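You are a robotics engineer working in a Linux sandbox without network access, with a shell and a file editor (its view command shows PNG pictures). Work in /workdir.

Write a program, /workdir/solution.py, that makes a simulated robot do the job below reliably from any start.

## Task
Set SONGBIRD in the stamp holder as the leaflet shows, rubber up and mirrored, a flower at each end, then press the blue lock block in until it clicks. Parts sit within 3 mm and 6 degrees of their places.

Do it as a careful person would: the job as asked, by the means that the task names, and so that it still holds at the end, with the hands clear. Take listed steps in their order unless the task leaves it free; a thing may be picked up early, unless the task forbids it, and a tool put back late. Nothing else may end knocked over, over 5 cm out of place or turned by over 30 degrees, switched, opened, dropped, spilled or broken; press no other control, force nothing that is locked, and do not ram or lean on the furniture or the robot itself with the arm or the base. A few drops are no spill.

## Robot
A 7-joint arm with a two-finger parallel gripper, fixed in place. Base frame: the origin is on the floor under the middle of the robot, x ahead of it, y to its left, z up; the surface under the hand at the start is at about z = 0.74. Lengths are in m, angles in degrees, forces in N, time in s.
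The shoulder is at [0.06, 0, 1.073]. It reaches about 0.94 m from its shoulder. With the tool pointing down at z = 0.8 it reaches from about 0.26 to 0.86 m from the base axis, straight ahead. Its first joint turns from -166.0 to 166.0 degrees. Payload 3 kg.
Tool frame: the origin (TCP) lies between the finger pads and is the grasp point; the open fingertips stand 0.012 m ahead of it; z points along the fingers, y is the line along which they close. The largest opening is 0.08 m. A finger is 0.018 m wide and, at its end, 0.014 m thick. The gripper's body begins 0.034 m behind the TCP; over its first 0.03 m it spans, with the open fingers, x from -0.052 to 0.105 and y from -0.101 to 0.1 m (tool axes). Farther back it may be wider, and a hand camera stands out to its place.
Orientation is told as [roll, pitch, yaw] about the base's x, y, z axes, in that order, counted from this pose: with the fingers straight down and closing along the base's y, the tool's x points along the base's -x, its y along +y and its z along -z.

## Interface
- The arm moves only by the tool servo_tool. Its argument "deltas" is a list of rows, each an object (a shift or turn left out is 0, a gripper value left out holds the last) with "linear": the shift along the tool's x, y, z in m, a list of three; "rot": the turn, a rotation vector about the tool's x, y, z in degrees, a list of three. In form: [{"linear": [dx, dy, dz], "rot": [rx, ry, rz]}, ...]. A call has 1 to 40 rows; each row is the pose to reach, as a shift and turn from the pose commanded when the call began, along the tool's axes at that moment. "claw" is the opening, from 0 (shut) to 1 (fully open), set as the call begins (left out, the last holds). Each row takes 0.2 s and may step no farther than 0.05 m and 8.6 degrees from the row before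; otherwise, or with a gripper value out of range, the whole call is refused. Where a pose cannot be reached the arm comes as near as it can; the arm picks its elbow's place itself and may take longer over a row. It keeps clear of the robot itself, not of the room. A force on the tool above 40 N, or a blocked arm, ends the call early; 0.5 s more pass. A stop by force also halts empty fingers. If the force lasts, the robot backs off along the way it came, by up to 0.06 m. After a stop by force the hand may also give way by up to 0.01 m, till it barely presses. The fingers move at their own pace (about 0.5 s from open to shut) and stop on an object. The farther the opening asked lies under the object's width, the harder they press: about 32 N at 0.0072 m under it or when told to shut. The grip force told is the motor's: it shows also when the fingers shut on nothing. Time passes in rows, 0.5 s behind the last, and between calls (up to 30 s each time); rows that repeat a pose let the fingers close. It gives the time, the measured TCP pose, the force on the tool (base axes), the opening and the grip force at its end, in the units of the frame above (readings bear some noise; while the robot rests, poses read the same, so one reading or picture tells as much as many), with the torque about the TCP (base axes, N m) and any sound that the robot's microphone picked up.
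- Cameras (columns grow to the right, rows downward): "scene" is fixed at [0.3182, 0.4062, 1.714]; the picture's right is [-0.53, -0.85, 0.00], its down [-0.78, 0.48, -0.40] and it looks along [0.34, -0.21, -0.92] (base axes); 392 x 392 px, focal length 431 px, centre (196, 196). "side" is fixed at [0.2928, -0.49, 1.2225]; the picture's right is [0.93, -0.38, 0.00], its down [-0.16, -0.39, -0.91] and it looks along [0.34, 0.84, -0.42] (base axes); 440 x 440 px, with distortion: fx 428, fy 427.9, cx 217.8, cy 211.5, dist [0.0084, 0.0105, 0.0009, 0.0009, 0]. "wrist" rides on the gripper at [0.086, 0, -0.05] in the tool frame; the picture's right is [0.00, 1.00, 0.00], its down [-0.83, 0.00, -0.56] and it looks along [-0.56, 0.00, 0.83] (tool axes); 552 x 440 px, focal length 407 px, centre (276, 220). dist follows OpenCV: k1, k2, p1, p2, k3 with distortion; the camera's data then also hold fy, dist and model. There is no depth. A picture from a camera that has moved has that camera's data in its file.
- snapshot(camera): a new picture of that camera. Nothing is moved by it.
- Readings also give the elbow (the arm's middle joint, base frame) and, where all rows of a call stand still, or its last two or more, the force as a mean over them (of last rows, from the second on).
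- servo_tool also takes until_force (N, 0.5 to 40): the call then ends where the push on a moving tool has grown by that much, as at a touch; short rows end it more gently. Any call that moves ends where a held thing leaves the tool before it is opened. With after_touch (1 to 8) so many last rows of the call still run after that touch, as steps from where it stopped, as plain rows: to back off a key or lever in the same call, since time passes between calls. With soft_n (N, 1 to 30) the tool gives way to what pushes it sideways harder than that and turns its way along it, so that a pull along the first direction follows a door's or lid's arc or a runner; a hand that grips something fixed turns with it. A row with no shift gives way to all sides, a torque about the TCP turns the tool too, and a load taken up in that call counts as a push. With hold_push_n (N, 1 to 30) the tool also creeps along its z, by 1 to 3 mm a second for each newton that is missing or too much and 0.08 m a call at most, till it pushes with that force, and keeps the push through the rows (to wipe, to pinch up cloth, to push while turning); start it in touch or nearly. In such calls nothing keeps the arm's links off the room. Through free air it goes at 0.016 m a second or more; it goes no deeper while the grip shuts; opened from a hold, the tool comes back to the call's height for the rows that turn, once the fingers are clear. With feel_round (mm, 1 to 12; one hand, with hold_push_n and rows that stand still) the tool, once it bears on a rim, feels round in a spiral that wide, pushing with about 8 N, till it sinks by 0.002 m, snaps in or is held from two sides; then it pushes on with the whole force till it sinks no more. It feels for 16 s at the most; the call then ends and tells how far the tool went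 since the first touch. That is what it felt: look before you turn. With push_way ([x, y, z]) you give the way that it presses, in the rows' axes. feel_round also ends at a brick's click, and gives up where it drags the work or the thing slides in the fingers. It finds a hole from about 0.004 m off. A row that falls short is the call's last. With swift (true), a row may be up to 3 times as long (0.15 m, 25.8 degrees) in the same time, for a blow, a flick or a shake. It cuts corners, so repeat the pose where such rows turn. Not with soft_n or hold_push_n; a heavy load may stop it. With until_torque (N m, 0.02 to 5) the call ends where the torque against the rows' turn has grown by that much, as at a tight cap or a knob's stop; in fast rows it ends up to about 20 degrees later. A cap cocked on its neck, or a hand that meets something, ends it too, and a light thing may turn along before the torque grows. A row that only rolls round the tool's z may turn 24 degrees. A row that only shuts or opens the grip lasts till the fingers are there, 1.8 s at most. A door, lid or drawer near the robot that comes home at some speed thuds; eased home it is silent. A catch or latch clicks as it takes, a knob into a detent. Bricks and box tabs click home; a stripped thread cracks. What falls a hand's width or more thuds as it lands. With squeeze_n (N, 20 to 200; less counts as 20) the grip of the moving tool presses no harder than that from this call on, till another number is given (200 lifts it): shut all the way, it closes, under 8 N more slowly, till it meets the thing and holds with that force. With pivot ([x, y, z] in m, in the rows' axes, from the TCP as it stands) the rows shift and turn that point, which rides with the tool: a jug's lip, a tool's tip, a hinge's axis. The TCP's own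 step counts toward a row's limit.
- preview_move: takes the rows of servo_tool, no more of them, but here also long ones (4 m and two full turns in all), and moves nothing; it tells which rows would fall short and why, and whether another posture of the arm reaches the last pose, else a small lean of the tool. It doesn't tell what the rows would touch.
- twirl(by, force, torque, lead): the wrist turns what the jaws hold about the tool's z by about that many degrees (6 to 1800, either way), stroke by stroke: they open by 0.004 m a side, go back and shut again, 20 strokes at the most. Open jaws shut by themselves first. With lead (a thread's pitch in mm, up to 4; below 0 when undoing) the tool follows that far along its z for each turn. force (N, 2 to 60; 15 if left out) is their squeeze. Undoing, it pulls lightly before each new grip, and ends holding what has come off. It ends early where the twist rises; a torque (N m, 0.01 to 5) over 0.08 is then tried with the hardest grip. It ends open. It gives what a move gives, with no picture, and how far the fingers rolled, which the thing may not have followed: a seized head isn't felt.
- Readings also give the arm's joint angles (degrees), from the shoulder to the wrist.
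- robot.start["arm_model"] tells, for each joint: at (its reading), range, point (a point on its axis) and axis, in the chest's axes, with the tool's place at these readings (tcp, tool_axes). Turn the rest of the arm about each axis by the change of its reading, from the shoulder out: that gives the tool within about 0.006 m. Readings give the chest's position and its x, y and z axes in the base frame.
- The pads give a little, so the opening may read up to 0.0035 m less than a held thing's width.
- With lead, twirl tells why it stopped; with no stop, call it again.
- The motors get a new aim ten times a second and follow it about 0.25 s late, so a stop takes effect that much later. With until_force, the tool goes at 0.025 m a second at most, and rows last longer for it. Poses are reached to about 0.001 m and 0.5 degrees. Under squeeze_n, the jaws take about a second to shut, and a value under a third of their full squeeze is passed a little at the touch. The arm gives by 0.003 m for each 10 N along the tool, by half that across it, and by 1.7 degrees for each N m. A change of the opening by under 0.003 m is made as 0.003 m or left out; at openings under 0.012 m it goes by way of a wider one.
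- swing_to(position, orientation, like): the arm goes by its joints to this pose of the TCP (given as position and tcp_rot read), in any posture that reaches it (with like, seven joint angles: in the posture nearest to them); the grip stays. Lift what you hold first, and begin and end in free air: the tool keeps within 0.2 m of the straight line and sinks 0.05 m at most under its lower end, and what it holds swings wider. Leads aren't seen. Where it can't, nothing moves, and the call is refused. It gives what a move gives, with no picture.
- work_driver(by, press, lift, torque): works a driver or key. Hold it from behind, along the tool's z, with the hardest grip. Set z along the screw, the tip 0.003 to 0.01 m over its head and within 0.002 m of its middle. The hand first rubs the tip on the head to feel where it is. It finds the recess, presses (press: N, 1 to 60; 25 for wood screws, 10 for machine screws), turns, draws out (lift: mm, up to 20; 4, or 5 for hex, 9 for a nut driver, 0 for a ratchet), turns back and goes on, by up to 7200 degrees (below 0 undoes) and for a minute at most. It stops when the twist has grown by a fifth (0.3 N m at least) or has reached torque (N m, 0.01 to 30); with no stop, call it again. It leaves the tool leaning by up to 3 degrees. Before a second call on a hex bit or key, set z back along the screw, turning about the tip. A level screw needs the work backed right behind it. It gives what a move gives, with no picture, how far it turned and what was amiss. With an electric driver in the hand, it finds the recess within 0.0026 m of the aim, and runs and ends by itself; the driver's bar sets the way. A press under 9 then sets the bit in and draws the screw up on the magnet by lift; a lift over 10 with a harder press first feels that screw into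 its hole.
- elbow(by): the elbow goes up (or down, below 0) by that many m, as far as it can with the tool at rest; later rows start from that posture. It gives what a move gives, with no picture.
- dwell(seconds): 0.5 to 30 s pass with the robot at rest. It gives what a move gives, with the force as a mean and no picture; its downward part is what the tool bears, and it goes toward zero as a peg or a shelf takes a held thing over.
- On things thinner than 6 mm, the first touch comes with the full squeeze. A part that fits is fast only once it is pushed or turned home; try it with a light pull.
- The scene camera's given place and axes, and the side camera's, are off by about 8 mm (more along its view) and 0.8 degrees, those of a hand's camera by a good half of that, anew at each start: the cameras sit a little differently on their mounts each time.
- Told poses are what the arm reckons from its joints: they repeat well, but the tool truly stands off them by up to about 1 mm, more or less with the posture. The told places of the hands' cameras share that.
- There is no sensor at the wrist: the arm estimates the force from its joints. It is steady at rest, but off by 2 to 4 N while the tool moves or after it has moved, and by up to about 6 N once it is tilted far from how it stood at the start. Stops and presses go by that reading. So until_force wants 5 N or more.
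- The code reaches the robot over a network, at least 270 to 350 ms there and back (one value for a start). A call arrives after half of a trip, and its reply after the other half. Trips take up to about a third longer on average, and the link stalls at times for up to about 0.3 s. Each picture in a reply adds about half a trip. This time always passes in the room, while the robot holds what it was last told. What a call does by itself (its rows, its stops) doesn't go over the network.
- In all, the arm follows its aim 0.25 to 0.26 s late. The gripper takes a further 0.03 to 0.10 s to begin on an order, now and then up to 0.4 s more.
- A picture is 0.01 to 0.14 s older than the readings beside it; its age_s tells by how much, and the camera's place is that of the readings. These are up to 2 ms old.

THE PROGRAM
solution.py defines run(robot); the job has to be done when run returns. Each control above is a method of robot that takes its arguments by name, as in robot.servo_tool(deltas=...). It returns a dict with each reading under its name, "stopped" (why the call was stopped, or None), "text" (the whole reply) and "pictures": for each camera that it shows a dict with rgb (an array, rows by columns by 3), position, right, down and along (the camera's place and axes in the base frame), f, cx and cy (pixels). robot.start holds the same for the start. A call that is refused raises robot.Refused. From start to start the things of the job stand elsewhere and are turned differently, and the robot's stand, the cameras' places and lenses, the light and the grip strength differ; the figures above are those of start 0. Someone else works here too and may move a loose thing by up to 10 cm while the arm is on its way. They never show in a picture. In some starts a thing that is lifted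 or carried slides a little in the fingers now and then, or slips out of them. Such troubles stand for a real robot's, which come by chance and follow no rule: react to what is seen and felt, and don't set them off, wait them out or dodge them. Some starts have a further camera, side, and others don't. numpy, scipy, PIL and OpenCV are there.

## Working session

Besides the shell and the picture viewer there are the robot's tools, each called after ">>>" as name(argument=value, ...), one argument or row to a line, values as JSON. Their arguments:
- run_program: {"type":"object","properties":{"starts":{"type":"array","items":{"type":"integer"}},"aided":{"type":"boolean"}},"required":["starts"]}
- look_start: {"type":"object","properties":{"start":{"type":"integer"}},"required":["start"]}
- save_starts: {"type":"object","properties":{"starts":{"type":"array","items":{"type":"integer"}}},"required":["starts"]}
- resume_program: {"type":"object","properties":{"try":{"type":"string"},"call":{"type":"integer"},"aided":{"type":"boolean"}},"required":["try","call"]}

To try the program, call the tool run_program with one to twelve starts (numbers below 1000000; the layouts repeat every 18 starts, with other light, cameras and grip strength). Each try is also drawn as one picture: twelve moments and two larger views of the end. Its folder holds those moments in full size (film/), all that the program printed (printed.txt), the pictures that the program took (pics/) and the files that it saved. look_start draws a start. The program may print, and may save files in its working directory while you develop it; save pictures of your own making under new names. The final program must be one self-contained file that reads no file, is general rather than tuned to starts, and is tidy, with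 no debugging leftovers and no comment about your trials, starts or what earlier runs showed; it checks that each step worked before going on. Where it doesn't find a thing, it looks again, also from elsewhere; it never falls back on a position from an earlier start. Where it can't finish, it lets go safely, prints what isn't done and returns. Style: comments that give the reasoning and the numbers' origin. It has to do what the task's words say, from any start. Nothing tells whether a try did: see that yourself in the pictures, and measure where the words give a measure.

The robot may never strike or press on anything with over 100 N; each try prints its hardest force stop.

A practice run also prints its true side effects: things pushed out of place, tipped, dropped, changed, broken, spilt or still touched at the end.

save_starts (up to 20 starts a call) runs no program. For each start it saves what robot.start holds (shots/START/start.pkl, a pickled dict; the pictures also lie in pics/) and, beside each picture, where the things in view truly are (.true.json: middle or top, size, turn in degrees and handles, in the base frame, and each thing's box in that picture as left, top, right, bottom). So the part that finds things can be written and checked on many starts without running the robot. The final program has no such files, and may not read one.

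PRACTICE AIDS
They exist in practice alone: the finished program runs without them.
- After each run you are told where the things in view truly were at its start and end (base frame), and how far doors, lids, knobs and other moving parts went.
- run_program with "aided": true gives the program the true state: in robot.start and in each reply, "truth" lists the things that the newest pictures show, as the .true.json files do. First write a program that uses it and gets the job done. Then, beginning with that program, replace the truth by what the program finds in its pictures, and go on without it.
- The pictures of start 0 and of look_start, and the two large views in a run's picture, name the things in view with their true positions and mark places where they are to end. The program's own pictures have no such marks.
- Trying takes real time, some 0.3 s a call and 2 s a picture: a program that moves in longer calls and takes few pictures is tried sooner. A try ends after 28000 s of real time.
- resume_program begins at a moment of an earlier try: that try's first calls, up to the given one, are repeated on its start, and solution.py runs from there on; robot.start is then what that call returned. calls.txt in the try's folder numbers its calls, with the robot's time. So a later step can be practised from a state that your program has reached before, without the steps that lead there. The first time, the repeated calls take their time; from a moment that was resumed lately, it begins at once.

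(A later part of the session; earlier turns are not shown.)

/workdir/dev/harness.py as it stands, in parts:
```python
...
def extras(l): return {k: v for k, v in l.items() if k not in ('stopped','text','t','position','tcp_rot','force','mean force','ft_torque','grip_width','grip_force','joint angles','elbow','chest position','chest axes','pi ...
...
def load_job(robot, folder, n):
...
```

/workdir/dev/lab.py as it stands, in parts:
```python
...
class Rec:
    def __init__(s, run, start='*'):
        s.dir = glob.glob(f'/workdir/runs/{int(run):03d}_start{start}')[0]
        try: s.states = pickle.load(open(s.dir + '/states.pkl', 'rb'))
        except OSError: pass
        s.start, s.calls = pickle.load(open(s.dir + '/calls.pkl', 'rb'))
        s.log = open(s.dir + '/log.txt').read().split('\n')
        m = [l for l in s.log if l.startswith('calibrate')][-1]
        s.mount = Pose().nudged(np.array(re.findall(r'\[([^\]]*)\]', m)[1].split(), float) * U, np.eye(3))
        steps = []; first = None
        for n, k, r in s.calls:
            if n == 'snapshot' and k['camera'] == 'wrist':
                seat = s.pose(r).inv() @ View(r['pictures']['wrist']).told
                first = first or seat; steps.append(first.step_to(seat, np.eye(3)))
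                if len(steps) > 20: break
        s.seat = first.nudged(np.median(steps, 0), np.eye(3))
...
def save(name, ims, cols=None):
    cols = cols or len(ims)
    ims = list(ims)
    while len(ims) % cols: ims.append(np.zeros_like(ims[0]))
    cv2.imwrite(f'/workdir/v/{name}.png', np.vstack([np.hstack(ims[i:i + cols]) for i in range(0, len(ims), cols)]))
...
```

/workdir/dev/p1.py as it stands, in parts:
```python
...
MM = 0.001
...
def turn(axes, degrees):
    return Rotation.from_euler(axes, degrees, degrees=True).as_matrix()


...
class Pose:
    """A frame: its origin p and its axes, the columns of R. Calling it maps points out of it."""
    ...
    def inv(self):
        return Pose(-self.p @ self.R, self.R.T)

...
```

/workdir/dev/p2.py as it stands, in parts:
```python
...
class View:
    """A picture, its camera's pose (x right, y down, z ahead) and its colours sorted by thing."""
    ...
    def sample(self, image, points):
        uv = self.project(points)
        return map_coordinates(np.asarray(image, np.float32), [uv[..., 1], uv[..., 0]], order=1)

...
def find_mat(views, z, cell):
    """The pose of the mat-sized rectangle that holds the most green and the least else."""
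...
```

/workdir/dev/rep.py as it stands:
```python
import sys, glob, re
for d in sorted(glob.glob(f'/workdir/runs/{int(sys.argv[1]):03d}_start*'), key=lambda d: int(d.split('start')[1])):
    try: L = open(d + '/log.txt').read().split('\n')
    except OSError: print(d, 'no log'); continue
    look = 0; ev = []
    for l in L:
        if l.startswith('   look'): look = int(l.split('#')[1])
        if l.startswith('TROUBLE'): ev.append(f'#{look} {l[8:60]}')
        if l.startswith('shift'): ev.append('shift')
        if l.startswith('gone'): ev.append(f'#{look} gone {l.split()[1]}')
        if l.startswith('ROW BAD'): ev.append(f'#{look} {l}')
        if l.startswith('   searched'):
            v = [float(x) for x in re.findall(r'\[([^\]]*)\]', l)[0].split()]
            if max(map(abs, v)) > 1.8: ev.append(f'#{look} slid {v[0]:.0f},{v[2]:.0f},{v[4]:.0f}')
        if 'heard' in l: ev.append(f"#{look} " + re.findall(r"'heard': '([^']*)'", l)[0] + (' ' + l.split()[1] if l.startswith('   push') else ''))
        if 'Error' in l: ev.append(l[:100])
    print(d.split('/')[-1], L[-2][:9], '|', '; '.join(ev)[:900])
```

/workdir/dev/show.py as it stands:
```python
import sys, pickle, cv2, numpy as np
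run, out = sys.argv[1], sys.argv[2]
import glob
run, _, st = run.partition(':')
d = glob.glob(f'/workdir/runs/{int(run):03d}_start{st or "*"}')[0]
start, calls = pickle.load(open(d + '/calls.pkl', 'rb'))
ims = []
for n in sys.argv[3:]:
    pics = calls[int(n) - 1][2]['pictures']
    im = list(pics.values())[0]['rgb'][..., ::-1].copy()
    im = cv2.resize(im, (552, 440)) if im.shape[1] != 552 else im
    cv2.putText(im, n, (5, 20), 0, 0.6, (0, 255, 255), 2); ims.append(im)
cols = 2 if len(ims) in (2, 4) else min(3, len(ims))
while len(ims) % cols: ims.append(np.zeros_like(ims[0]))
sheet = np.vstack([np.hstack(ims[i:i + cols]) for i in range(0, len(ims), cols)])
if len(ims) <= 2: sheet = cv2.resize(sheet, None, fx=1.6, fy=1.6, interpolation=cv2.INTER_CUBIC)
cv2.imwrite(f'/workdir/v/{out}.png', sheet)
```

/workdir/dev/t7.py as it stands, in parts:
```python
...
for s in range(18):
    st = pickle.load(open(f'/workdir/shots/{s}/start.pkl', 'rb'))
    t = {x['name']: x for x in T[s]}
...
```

View /workdir/runs/015_start24/film.png

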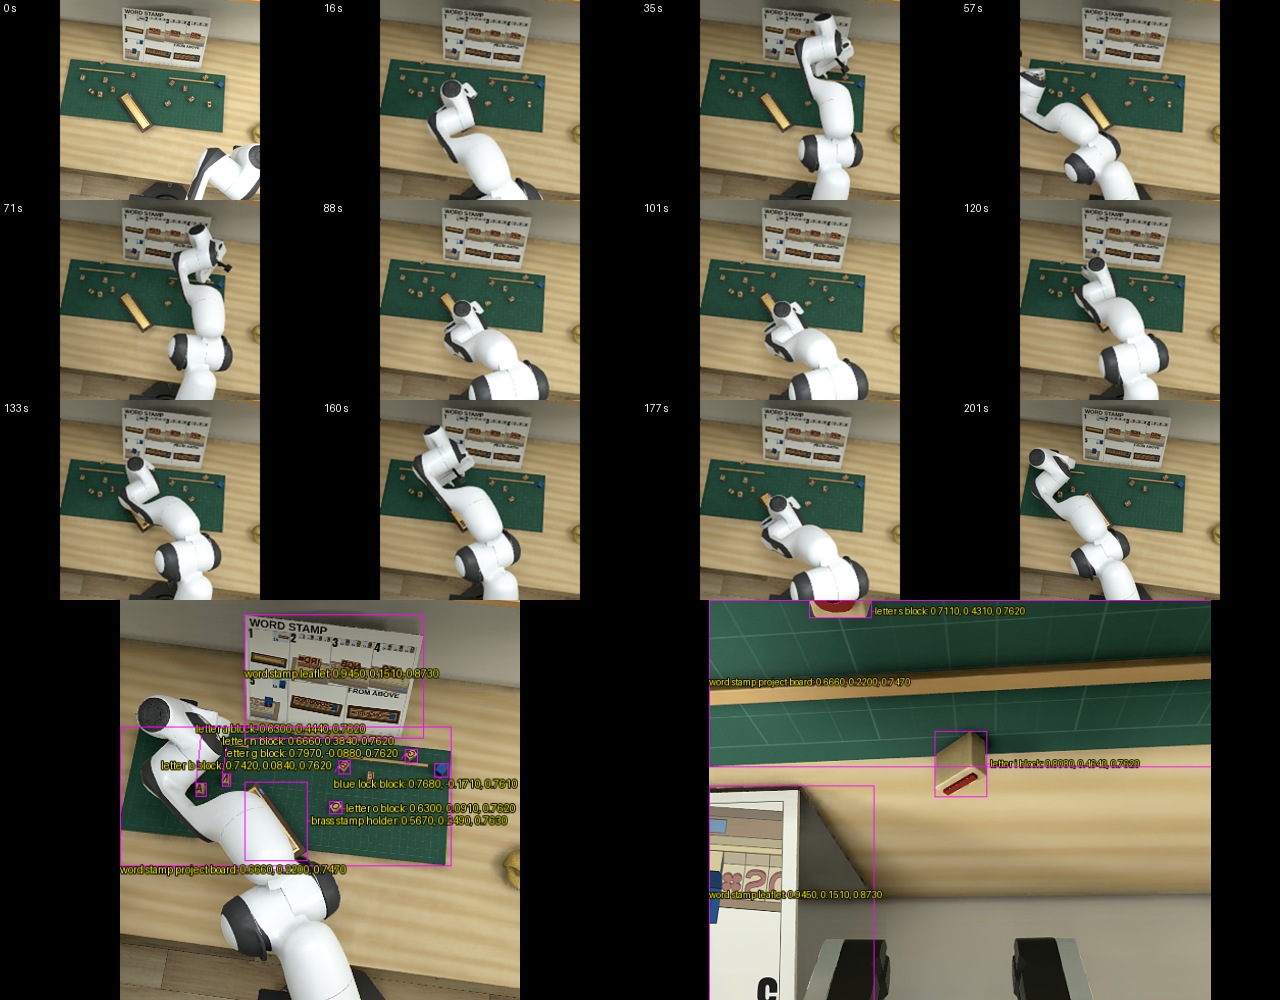

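```bash
cd /workdir/dev; ls ../shots | tr '\n' ' '; cat > t11.py <<'EOF'
from lab import *
ims = []
for s in range(18):
    st = pickle.load(open(f'/workdir/shots/{s}/start.pkl', 'rb'))
    v = View(st['pictures']['scene']); mat = find_mat([v], 0.749, 5 * MM)
    X, Y = np.meshgrid(np.arange(0.42, -0.45, -0.004), np.arange(0.75, -0.75, -0.004), indexing='ij')
    P = mat(np.stack([X, Y, X * 0 - 0.009], -1))
    im = np.stack([v.sample(v.rgb[..., c], P) for c in (2, 1, 0)], -1).astype(np.uint8).copy()
    for x in (0.17, 0.3): cv2.line(im, (0, int((0.42 - x) / .004)), (20, int((0.42 - x) / .004)), (0, 0, 255), 1); cv2.line(im, (355, int((0.42 - x) / .004)), (375, int((0.42 - x) / .004)), (0, 0, 255), 1)
    cv2.putText(im, str(s), (5, 205), 0, 0.6, (0, 255, 255), 2); ims.append(im)
save('a', ims, 4)
EOF
python3 t11.py
```

```text
0 1 10 11 12 13 14 15 16 17 2 3 4 5 6 7 8 9 
```

View /workdir/v/a.png

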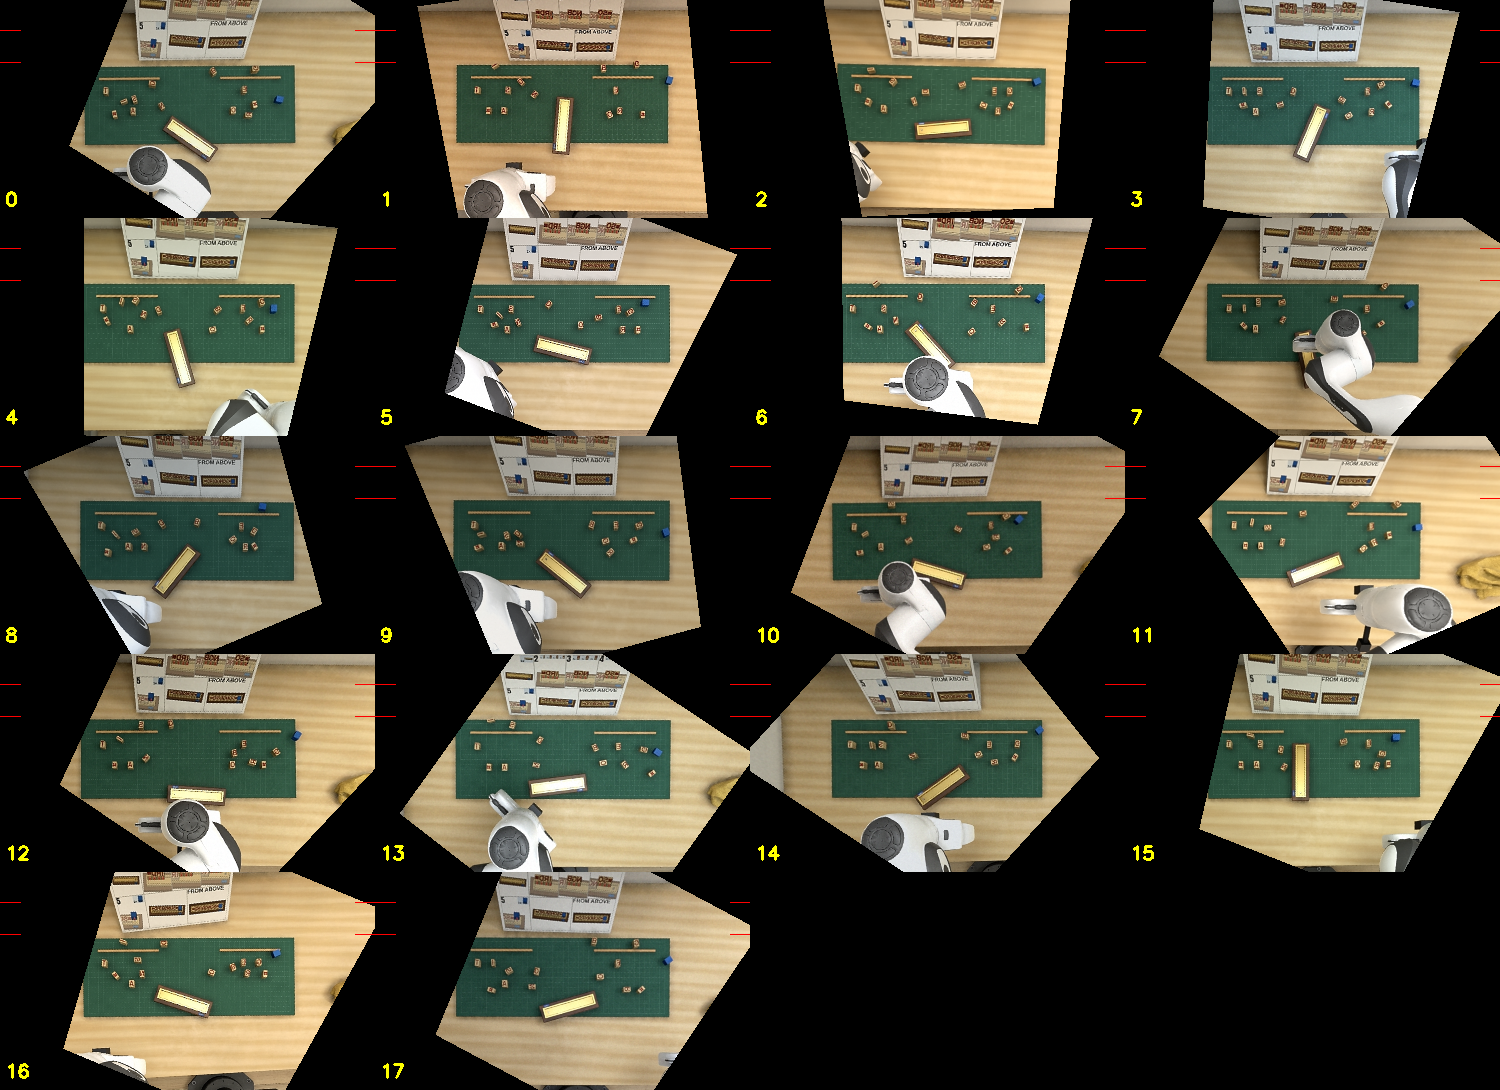

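```bash
cd /workdir/dev; cat > t12.py <<'EOF'
from lab import *
import os
LT = {}; ALL = {}
for d in sorted(glob.glob('/workdir/runs/01[45]_start*')):
    s = int(d.split('start')[1]); start, calls = pickle.load(open(d + '/calls.pkl', 'rb'))
    for n, k, r in calls[:60]:
        for t in r.get('truth', []):
            if 'leaflet' in t['name']: LT[s % 18] = t
            if 'board' in t['name']: ALL[s % 18] = t
for k in sorted(LT):
    M = Pose(ALL[k]['centre'], turn('z', ALL[k]['yaw'] + 90)); t = LT[k]
    print(k, M.inv()(t['centre']) / MM, t['yaw'] - ALL[k]['yaw'], t['size'], t['tilt'], t['foot_top_z'])
pickle.dump((LT, ALL), open('leaf.pkl', 'wb'))
r = Rec(15, 24)
for n in (17, 19, 21, 23): print(n, r.calls[n - 1][0])
EOF
python3 t12.py; grep -E "look|^mat" ../runs/015_start24/log.txt | head -14 | tr '\n' ' '; python3 show.py 15:24 a 17 19 21 23
```

```text
0 [279.  -8. 126.] 0.0 [0.42, 0.193, 0.265] 0 [0.74, 1.005]
1 [270.   0. 126.] 0.0 [0.42, 0.193, 0.265] 0 [0.74, 1.005]
2 [283.55  -4.95 126.  ] 0.0 [0.42, 0.193, 0.265] 0 [0.74, 1.005]
3 [272.  38. 126.] 1.0 [0.42, 0.193, 0.265] 0 [0.74, 1.005]
4 [274.36  12.73 126.  ] -1.0 [0.42, 0.193, 0.265] 0 [0.74, 1.005]
5 [270.11   0.   126.  ] 0.0 [0.42, 0.193, 0.265] 0 [0.74, 1.005]
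6 [277.75 -73.86 126.  ] 0.0 [0.42, 0.193, 0.265] 0 [0.74, 1.005]
7 [270.   0. 126.] 0.0 [0.42, 0.193, 0.265] 0 [0.74, 1.005]
8 [270.   0. 126.] 0.0 [0.42, 0.193, 0.265] 0 [0.74, 1.005]
9 [270.   0. 126.] 0.0 [0.42, 0.193, 0.265] 0 [0.74, 1.005]
10 [272.   9. 126.] 1.0 [0.42, 0.193, 0.265] 0 [0.74, 1.005]
11 [278.  -8. 126.] 0.0 [0.42, 0.193, 0.265] 0 [0.74, 1.005]
12 [277.87  -9.85 126.  ] -1.0 [0.42, 0.193, 0.265] 0 [0.74, 1.005]
17 [275.  23. 126.] -1.0 [0.42, 0.193, 0.265] 0 [0.74, 1.005]
17 snapshot
19 snapshot
21 snapshot
23 snapshot
   look #3    look #5    look #7    look #9    look #11    look #13    look #15    look #17    look #19    look #21    look #23 mat [665.4 219.5 748.3 y0.8 t0.0]    look #25    look #27 
```

View /workdir/v/a.png

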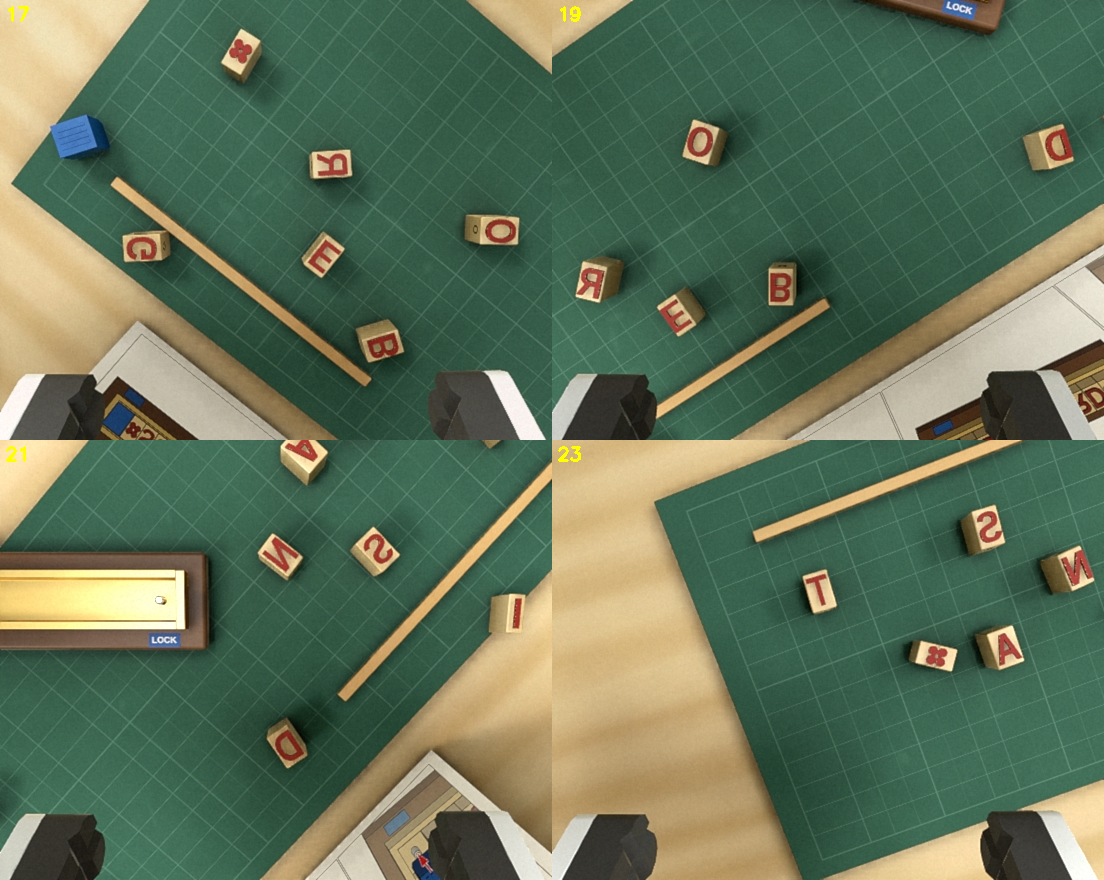

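```bash
cd /workdir/dev; grep -nE "look #|J \[" ../runs/015_start17/log.txt | awk '/look/{l=$3} /J \[/{match($0,/J \[[^]]*\]/); print l, substr($0,RSTART,RLENGTH), $3,$4,$5,$6,$7}' | sed -n '92,104p' | cut -c1-120; cat > x4.py <<'EOF'
def _run(robot):
    j = load_job(robot, '015_start17', 178)
    print(j.arm.reading['joint angles'], j.arm.reading['elbow'], j.arm.reading['position'])
    for by in (0.3, 0.3):
        r = robot.elbow(by=by); print(r['joint angles'], r['elbow'], r['position'], r['tcp_rot'], r['t'], r['stopped'], extras(r))
    print(robot.preview_move(deltas=[{'linear': [0, 0, -0.05]}, {'linear': [0.9, 0, 0]}]))
    print(robot.preview_move(deltas=[{'linear': [0, 0, -0.05]}]))
EOF
python3 - <<'EOF'
import pickle
s = pickle.load(open('/workdir/runs/015_start17/states.pkl','rb')); print([k for k in s if 165 < k < 200])
EOF
```

```text
#138 J [-52  44  56 129 -61  41 -57] [563.0 77.0 796.5 y-73.5 t179.7]
#138 J [-52  45  56 129 -63  41 -56] [563.0 77.0 792.5 y-73.5 t179.7]
#142 J [-52  45  56 129 -63  41 -57] [563.4 75.3 792.4 y-73.5 t179.7]
#142 J [-52  45  56 129 -63  41 -57] [563.4 75.3 792.4 y-73.5 t179.7]
#142 J [-54  42  59 130 -59  42 -58] [563.4 75.3 814.2 y-73.4 t179.8]
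#142 J [-82  19 113 142 -52  67 -43] [467.8 135.7 971.0 y-73.4 t150.0]
#147 J [-97 -26 118 119  -9  52 -78] [602.0 175.6 970.6 y-73.4 t150.0]
#149 J [-162  -69  128   67   53   67  -41] [799.9 -159.9 829.0 y-171.6 t180.0]
#151 J [-161  -74  126   65   57   67  -42] [799.9 -160.3 798.9 y-171.6 t180.0]
#151 J [-162  -76  127   64   58   65  -42] [799.9 -160.3 770.2 y-171.6 t180.0]
#151 J [-162  -76  127   64   58   65  -42] [799.8 -160.5 770.2 y-171.7 t180.0]
#151 J [-160  -71  125   66   57   68  -43] [799.7 -160.6 823.3 y-171.7 t179.9]
#156 J [-145  -66  117   94   65   64    3] [710.5 -161.0 823.5 y129.8 t179.9]
[170, 172, 174, 178, 183, 185, 187, 192, 194, 196]
```

```bash
cd /workdir/dev; wc -l p1.py p2.py p3.py p4.py harness.py lab.py rep.py show.py build.sh x4.py; cat p1.py
```

```text
  242 p1.py
  372 p2.py
  130 p3.py
  695 p4.py
   51 harness.py
   67 lab.py
   17 rep.py
   17 show.py
    4 build.sh
    7 x4.py
 1602 total
"""Sets SONGBIRD in the stamp holder, a flower at each end, and presses the lock block home.

The scene camera only tells where the mat lies. All else is measured with the wrist camera, by
fitting the edges of each thing's shape to its pictures. The trough leaves 0.45 mm a side, so the
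camera's true seat on the hand is worked out first, and each part is measured in the fingers, in
the same picture as the trough, before it is lowered.

Lengths are in m and angles in degrees unless a name or a factor MM says otherwise.
"""
import itertools

import cv2
import numpy as np
from scipy.ndimage import gaussian_filter1d, map_coordinates
from scipy.spatial.transform import Rotation

MM = 0.001
DEG = np.pi / 180
UP = np.array([0.0, 0.0, 1.0])


class Trouble(Exception):
    """A step did not work out: look again and try anew."""


# ------------------------------------------------------------------------------------ geometry

def turn(axes, degrees):
    return Rotation.from_euler(axes, degrees, degrees=True).as_matrix()


def spin(vector):
    """The rotation matrix of a rotation vector (radians)."""
    return cv2.Rodrigues(np.array(vector, float))[0]


def spin_of(R):
    return Rotation.from_matrix(R).as_rotvec()


def wrap(degrees):
    return (degrees + 180) % 360 - 180


def norm(v):
    return np.linalg.norm(v, axis=-1)


def unit(v):
    return v / np.maximum(norm(v), 1e-12)[..., None]


def grid(*axes):
    """All combinations of the values given for each axis, as rows."""
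    return np.array(list(itertools.product(*axes)), float)


class Pose:
    """A frame: its origin p and its axes, the columns of R. Calling it maps points out of it."""

    def __init__(self, p=(0, 0, 0), R=np.eye(3)):
        self.p, self.R = np.array(p, float), np.array(R, float)

    def __call__(self, points):
        return np.asarray(points) @ self.R.T + self.p

    def __matmul__(self, other):
        return Pose(self(other.p), self.R @ other.R)

    def inv(self):
        return Pose(-self.p @ self.R, self.R.T)

    def shifted(self, by):
        return Pose(self.p + by, self.R)

    def at_height(self, z):
        return Pose([self.p[0], self.p[1], z], self.R)

    def nudged(self, step, axes):
        """Shifted by step[:3] and turned in place by step[3:] (radians), both in the given axes."""
        return Pose(self.p + axes @ step[:3], spin(axes @ step[3:]) @ self.R)

    def step_to(self, other, axes):
        """The step that nudges this pose into the other."""
        return np.r_[(other.p - self.p) @ axes, spin_of(other.R @ self.R.T) @ axes]

    def near(self, other, length, degrees):
        step = self.step_to(other, np.eye(3))
        return norm(step[:3]) < length and norm(step[3:]) < degrees * DEG

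    @property
    def yaw(self):
        return np.arctan2(self.R[1, 0], self.R[0, 0]) / DEG

    @property
    def tilt(self):
        return np.arccos(np.clip(self.R[2, 2], -1, 1)) / DEG


class Box:
    """A block of space between two corners in a frame."""

    def __init__(self, frame, low, high):
        self.pose = frame @ Pose((np.array(low) + high) / 2)
        self.half = (np.array(high) - low) / 2

    def corners(self):
        return self.pose(grid((-1, 1), (-1, 1), (-1, 1)) * self.half)

    def distance(self, points):
        """How far the points lie outside; below 0 inside."""
        out = abs((points - self.pose.p) @ self.pose.R) - self.half
        return norm(np.maximum(out, 0)) + np.minimum(out.max(-1), 0)

    def cuts(self, eye, points, share):
        """Whether the rays from the eye to the points meet the box within that share of their way."""
        start, way = (eye - self.pose.p) @ self.pose.R, (points - eye) @ self.pose.R
        way = np.where(abs(way) < 1e-9, 1e-9, way)
        a, b = (-self.half - start) / way, (self.half - start) / way
        enter, leave = np.minimum(a, b).max(-1), np.maximum(a, b).min(-1)
        return (enter < leave) & (enter < share) & (leave > 0)


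def along_loop(corners, step):
    """Points spread along a closed line of 3-D corners, and the line's direction at each."""
    sides = np.roll(corners, -1, 0) - corners
    counts = np.round(norm(sides) / step).astype(int)
    side = np.repeat(np.arange(len(corners)), counts)
    share = np.concatenate([(np.arange(n) + 0.5) / n for n in counts if n])
    return corners[side] + sides[side] * share[:, None], unit(sides[side])


def rectangle(half_x, half_y, z=0.0):
    return np.array([[-half_x, -half_y, z], [half_x, -half_y, z], [half_x, half_y, z], [-half_x, half_y, z]])


# ------------------------------------------------------------------------------------ the things
# All sizes were measured in calibrated close-ups of the kit.

# The leaflet's order of setting, from the plain end of the trough to the end marked LOCK. The
# rubber is mirrored, so the word runs backwards; the letters' feet point to the label's side.
ROW = ['flower', *reversed('SONGBIRD'), 'flower', 'lock']

# A block's frame: the middle of its body, x along the word, y to the letter's head, z to the rubber.
WIDTHS = {'flower': 15.4, 'A': 18.4, 'B': 17.1, 'D': 17.2, 'E': 16.0, 'G': 18.3, 'I': 11.0, 'N': 16.7,
          'O': 18.7, 'R': 17.7, 'S': 16.6, 'T': 17.0, 'lock': 22.0}            # mm; A, E, T are spares
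HALF_LENGTH, HALF_HEIGHT, RUBBER_TOP = 13 * MM, 12 * MM, 13.7 * MM
# These look (nearly) alike when turned half round. The small letter printed on the foot's face tells.
TWO_WAY = ('I', 'N', 'O', 'S')

# The rubber's outlines from above, in 0.1 mm: counter-clockwise, then any holes, clockwise.
GLYPHS = {
    'flower': '-42,-62 -27,-63 -13,-56 0,-42 13,-56 27,-63 42,-62 55,-55 62,-42 63,-27 56,-13 42,0 56,13 '
              '63,27 62,42 55,55 42,62 27,63 13,56 0,42 -13,56 -27,63 -42,62 -55,55 -62,42 -63,27 -56,13 '
              '-42,0 -56,-13 -63,-27 -62,-42 -55,-55',
    'A': '-77,-99 -47,-99 -31,-50 31,-50 47,-99 77,-99 19,99 -19,99 / -20,-15 0,48 20,-15',
    'B': '71,-99 71,99 -17,99 -39,92 -55,78 -61,63 -61,36 -53,18 -40,5 -54,-3 -65,-15 -72,-38 -67,-68 '
         '-55,-85 -38,-96 -24,-99 / 39,-68 -15,-68 -30,-63 -38,-49 -37,-30 -28,-17 -7,-12 39,-12 / '
         '38,19 -8,19 -21,24 -27,36 -26,57 -18,66 -1,69 38,69',
    'D': '72,-99 72,99 6,99 -19,94 -43,81 -58,62 -71,19 -70,-21 -58,-61 -40,-84 -22,-94 -4,-99 / '
         '39,-67 4,-67 -12,-62 -24,-51 -31,-38 -39,-12 -38,18 -28,45 -10,62 0,66 39,66',
    'E': '66,-99 66,99 -61,99 -61,68 31,68 31,18 -55,18 -55,-14 31,-14 31,-67 -66,-67 -66,-99',
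    'G': '20,-98 43,-87 64,-64 75,-31 77,-4 75,30 65,62 43,87 12,99 -24,98 -41,92 -61,77 -74,50 -46,40 '
         '-36,55 -14,67 4,68 25,58 39,40 44,3 38,-37 25,-57 8,-66 -23,-65 -47,-54 -47,-24 -10,-24 -10,4 '
         '-77,4 -77,-69 -55,-87 -24,-98',
    'I': '-17,-99 17,-99 17,99 -17,99',
    'N': '-69,-99 -32,-99 39,37 39,-99 69,-99 69,99 32,99 -39,-37 -39,99 -69,99',
    'O': '15,-99 45,-86 63,-66 78,-22 78,22 63,66 45,86 15,99 -15,99 -45,86 -63,66 -78,22 -78,-22 -63,-66 '
         '-45,-86 -15,-99 / 0,-68 -20,-63 -36,-48 -46,-15 -46,15 -36,48 -20,63 0,68 20,63 36,48 46,15 '
         '46,-15 36,-48 20,-63',
    'R': '-73,-99 -38,-99 0,-23 41,-23 41,-99 73,-99 73,99 -26,98 -43,90 -58,76 -66,56 -64,20 -54,0 '
         '-33,-17 / 40,10 -11,10 -23,13 -31,22 -33,48 -22,64 -7,68 40,68',
    'S': '41,-92 55,-81 68,-49 39,-43 34,-54 21,-66 7,-70 -15,-69 -31,-60 -36,-50 -35,-36 -23,-22 33,-4 '
         '54,14 60,27 61,58 53,77 37,91 13,98 -30,95 -50,84 -63,53 -34,47 -27,60 -7,71 9,71 25,62 29,44 '
         '17,26 -32,11 -57,-5 -67,-24 -67,-60 -58,-79 -41,-93 -22,-98 22,-99',
    'T': '-17,-99 17,-99 17,67 71,67 71,99 -71,99 -71,67 -17,67',
}

# The holder's frame: the middle of the brass rim's top, x to the LOCK end, the label on the -y side.
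RIM_HALF = (100.35 * MM, 19.6 * MM)
TROUGH_END, TROUGH_DEPTH, PIN_X = 94.55 * MM, 10 * MM, 82.85 * MM
BASE_LOW, BASE_HIGH = np.array([-112, -34, -28]) * MM, np.array([112, 34, -12]) * MM
LABEL = grid(np.linspace(74, 91, 9), np.linspace(-31, -23, 5), [-12]) * MM
PLAY = 0.2 * MM     # a block's share of the 3 mm by which the trough is longer than the row

# The mat's frame: the middle of its top, x away from the robot.
MAT_HALF, MAT_THICKNESS, TABLE_Z = (0.155, 0.42), 9 * MM, 0.74
RAILS = [((0.101, y, 0), (0.109, y + 0.24, 0.006)) for y in (-0.36, 0.12)]
# The leaflet stands 18 mm or more behind the mat and leans back by 27 degrees. A plane just in
# front of it, along the whole mat, is kept clear; that keeps the hand off the wall as well.
LEAFLET_FOOT, LEAFLET_LEAN = np.array([0.170, 0, -MAT_THICKNESS]), 25


def place_in_row(index):
    """Where the part with that index belongs, in the holder's frame."""
    x = -TROUGH_END + (sum(WIDTHS[kind] for kind in ROW[:index]) + WIDTHS[ROW[index]] / 2) * MM
    return Pose([PIN_X if ROW[index] == 'lock' else x + (index + 1) * PLAY, 0, HALF_HEIGHT - TROUGH_DEPTH])


class Shape:
    """A kind of block: the corners of its body and the outline of its rubber."""

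    def __init__(self, kind):
        self.half = np.array([WIDTHS[kind] * MM / 2, HALF_LENGTH, HALF_HEIGHT])
        signs = grid((-1, 1), (-1, 1), (-1, 1))
        self.loops = []
        if kind == 'lock':
            # Its foot tapers by 2.5 mm a side over 6 mm, so that it wedges the row together.
            x, y, z = self.half
            self.body = np.r_[rectangle(x, y, z), rectangle(x, y, 6 * MM - z), rectangle(x - 2.5 * MM, y, -z)]
            self.top = HALF_HEIGHT
            return
        # The wood's edges are rounded; a 0.4 mm bevel gives the same outline.
        self.body = np.concatenate([signs * (self.half - 0.4 * MM * (1 - axis)) for axis in np.eye(3)])
        self.top = RUBBER_TOP
        for loop in GLYPHS[kind].split('/'):
            corners = np.array([corner.split(',') for corner in loop.split()], float) * 0.1 * MM
            self.loops.append(np.c_[corners, np.full(len(corners), RUBBER_TOP)])
        self.glyph, self.glyph_way = map(np.concatenate, zip(*(along_loop(c, 1.5 * MM) for c in self.loops)))

    def box(self, pose):
        return Box(pose, -self.half, [*self.half[:2], self.top])


SHAPES = {kind: Shape(kind) for kind in WIDTHS}


class Block:
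    """A block as last seen. sure tells whether it is known which way round it is."""

    def __init__(self, kind, pose, sure=False, seen_from=np.inf):
        self.kind, self.pose, self.seen_from = kind, pose, seen_from
        self.sure = sure or kind not in TWO_WAY
        self.shape = SHAPES[kind]

    @property
    def box(self):
        return self.shape.box(self.pose)

    @property
    def upright(self):
        return self.pose.tilt < 12
```

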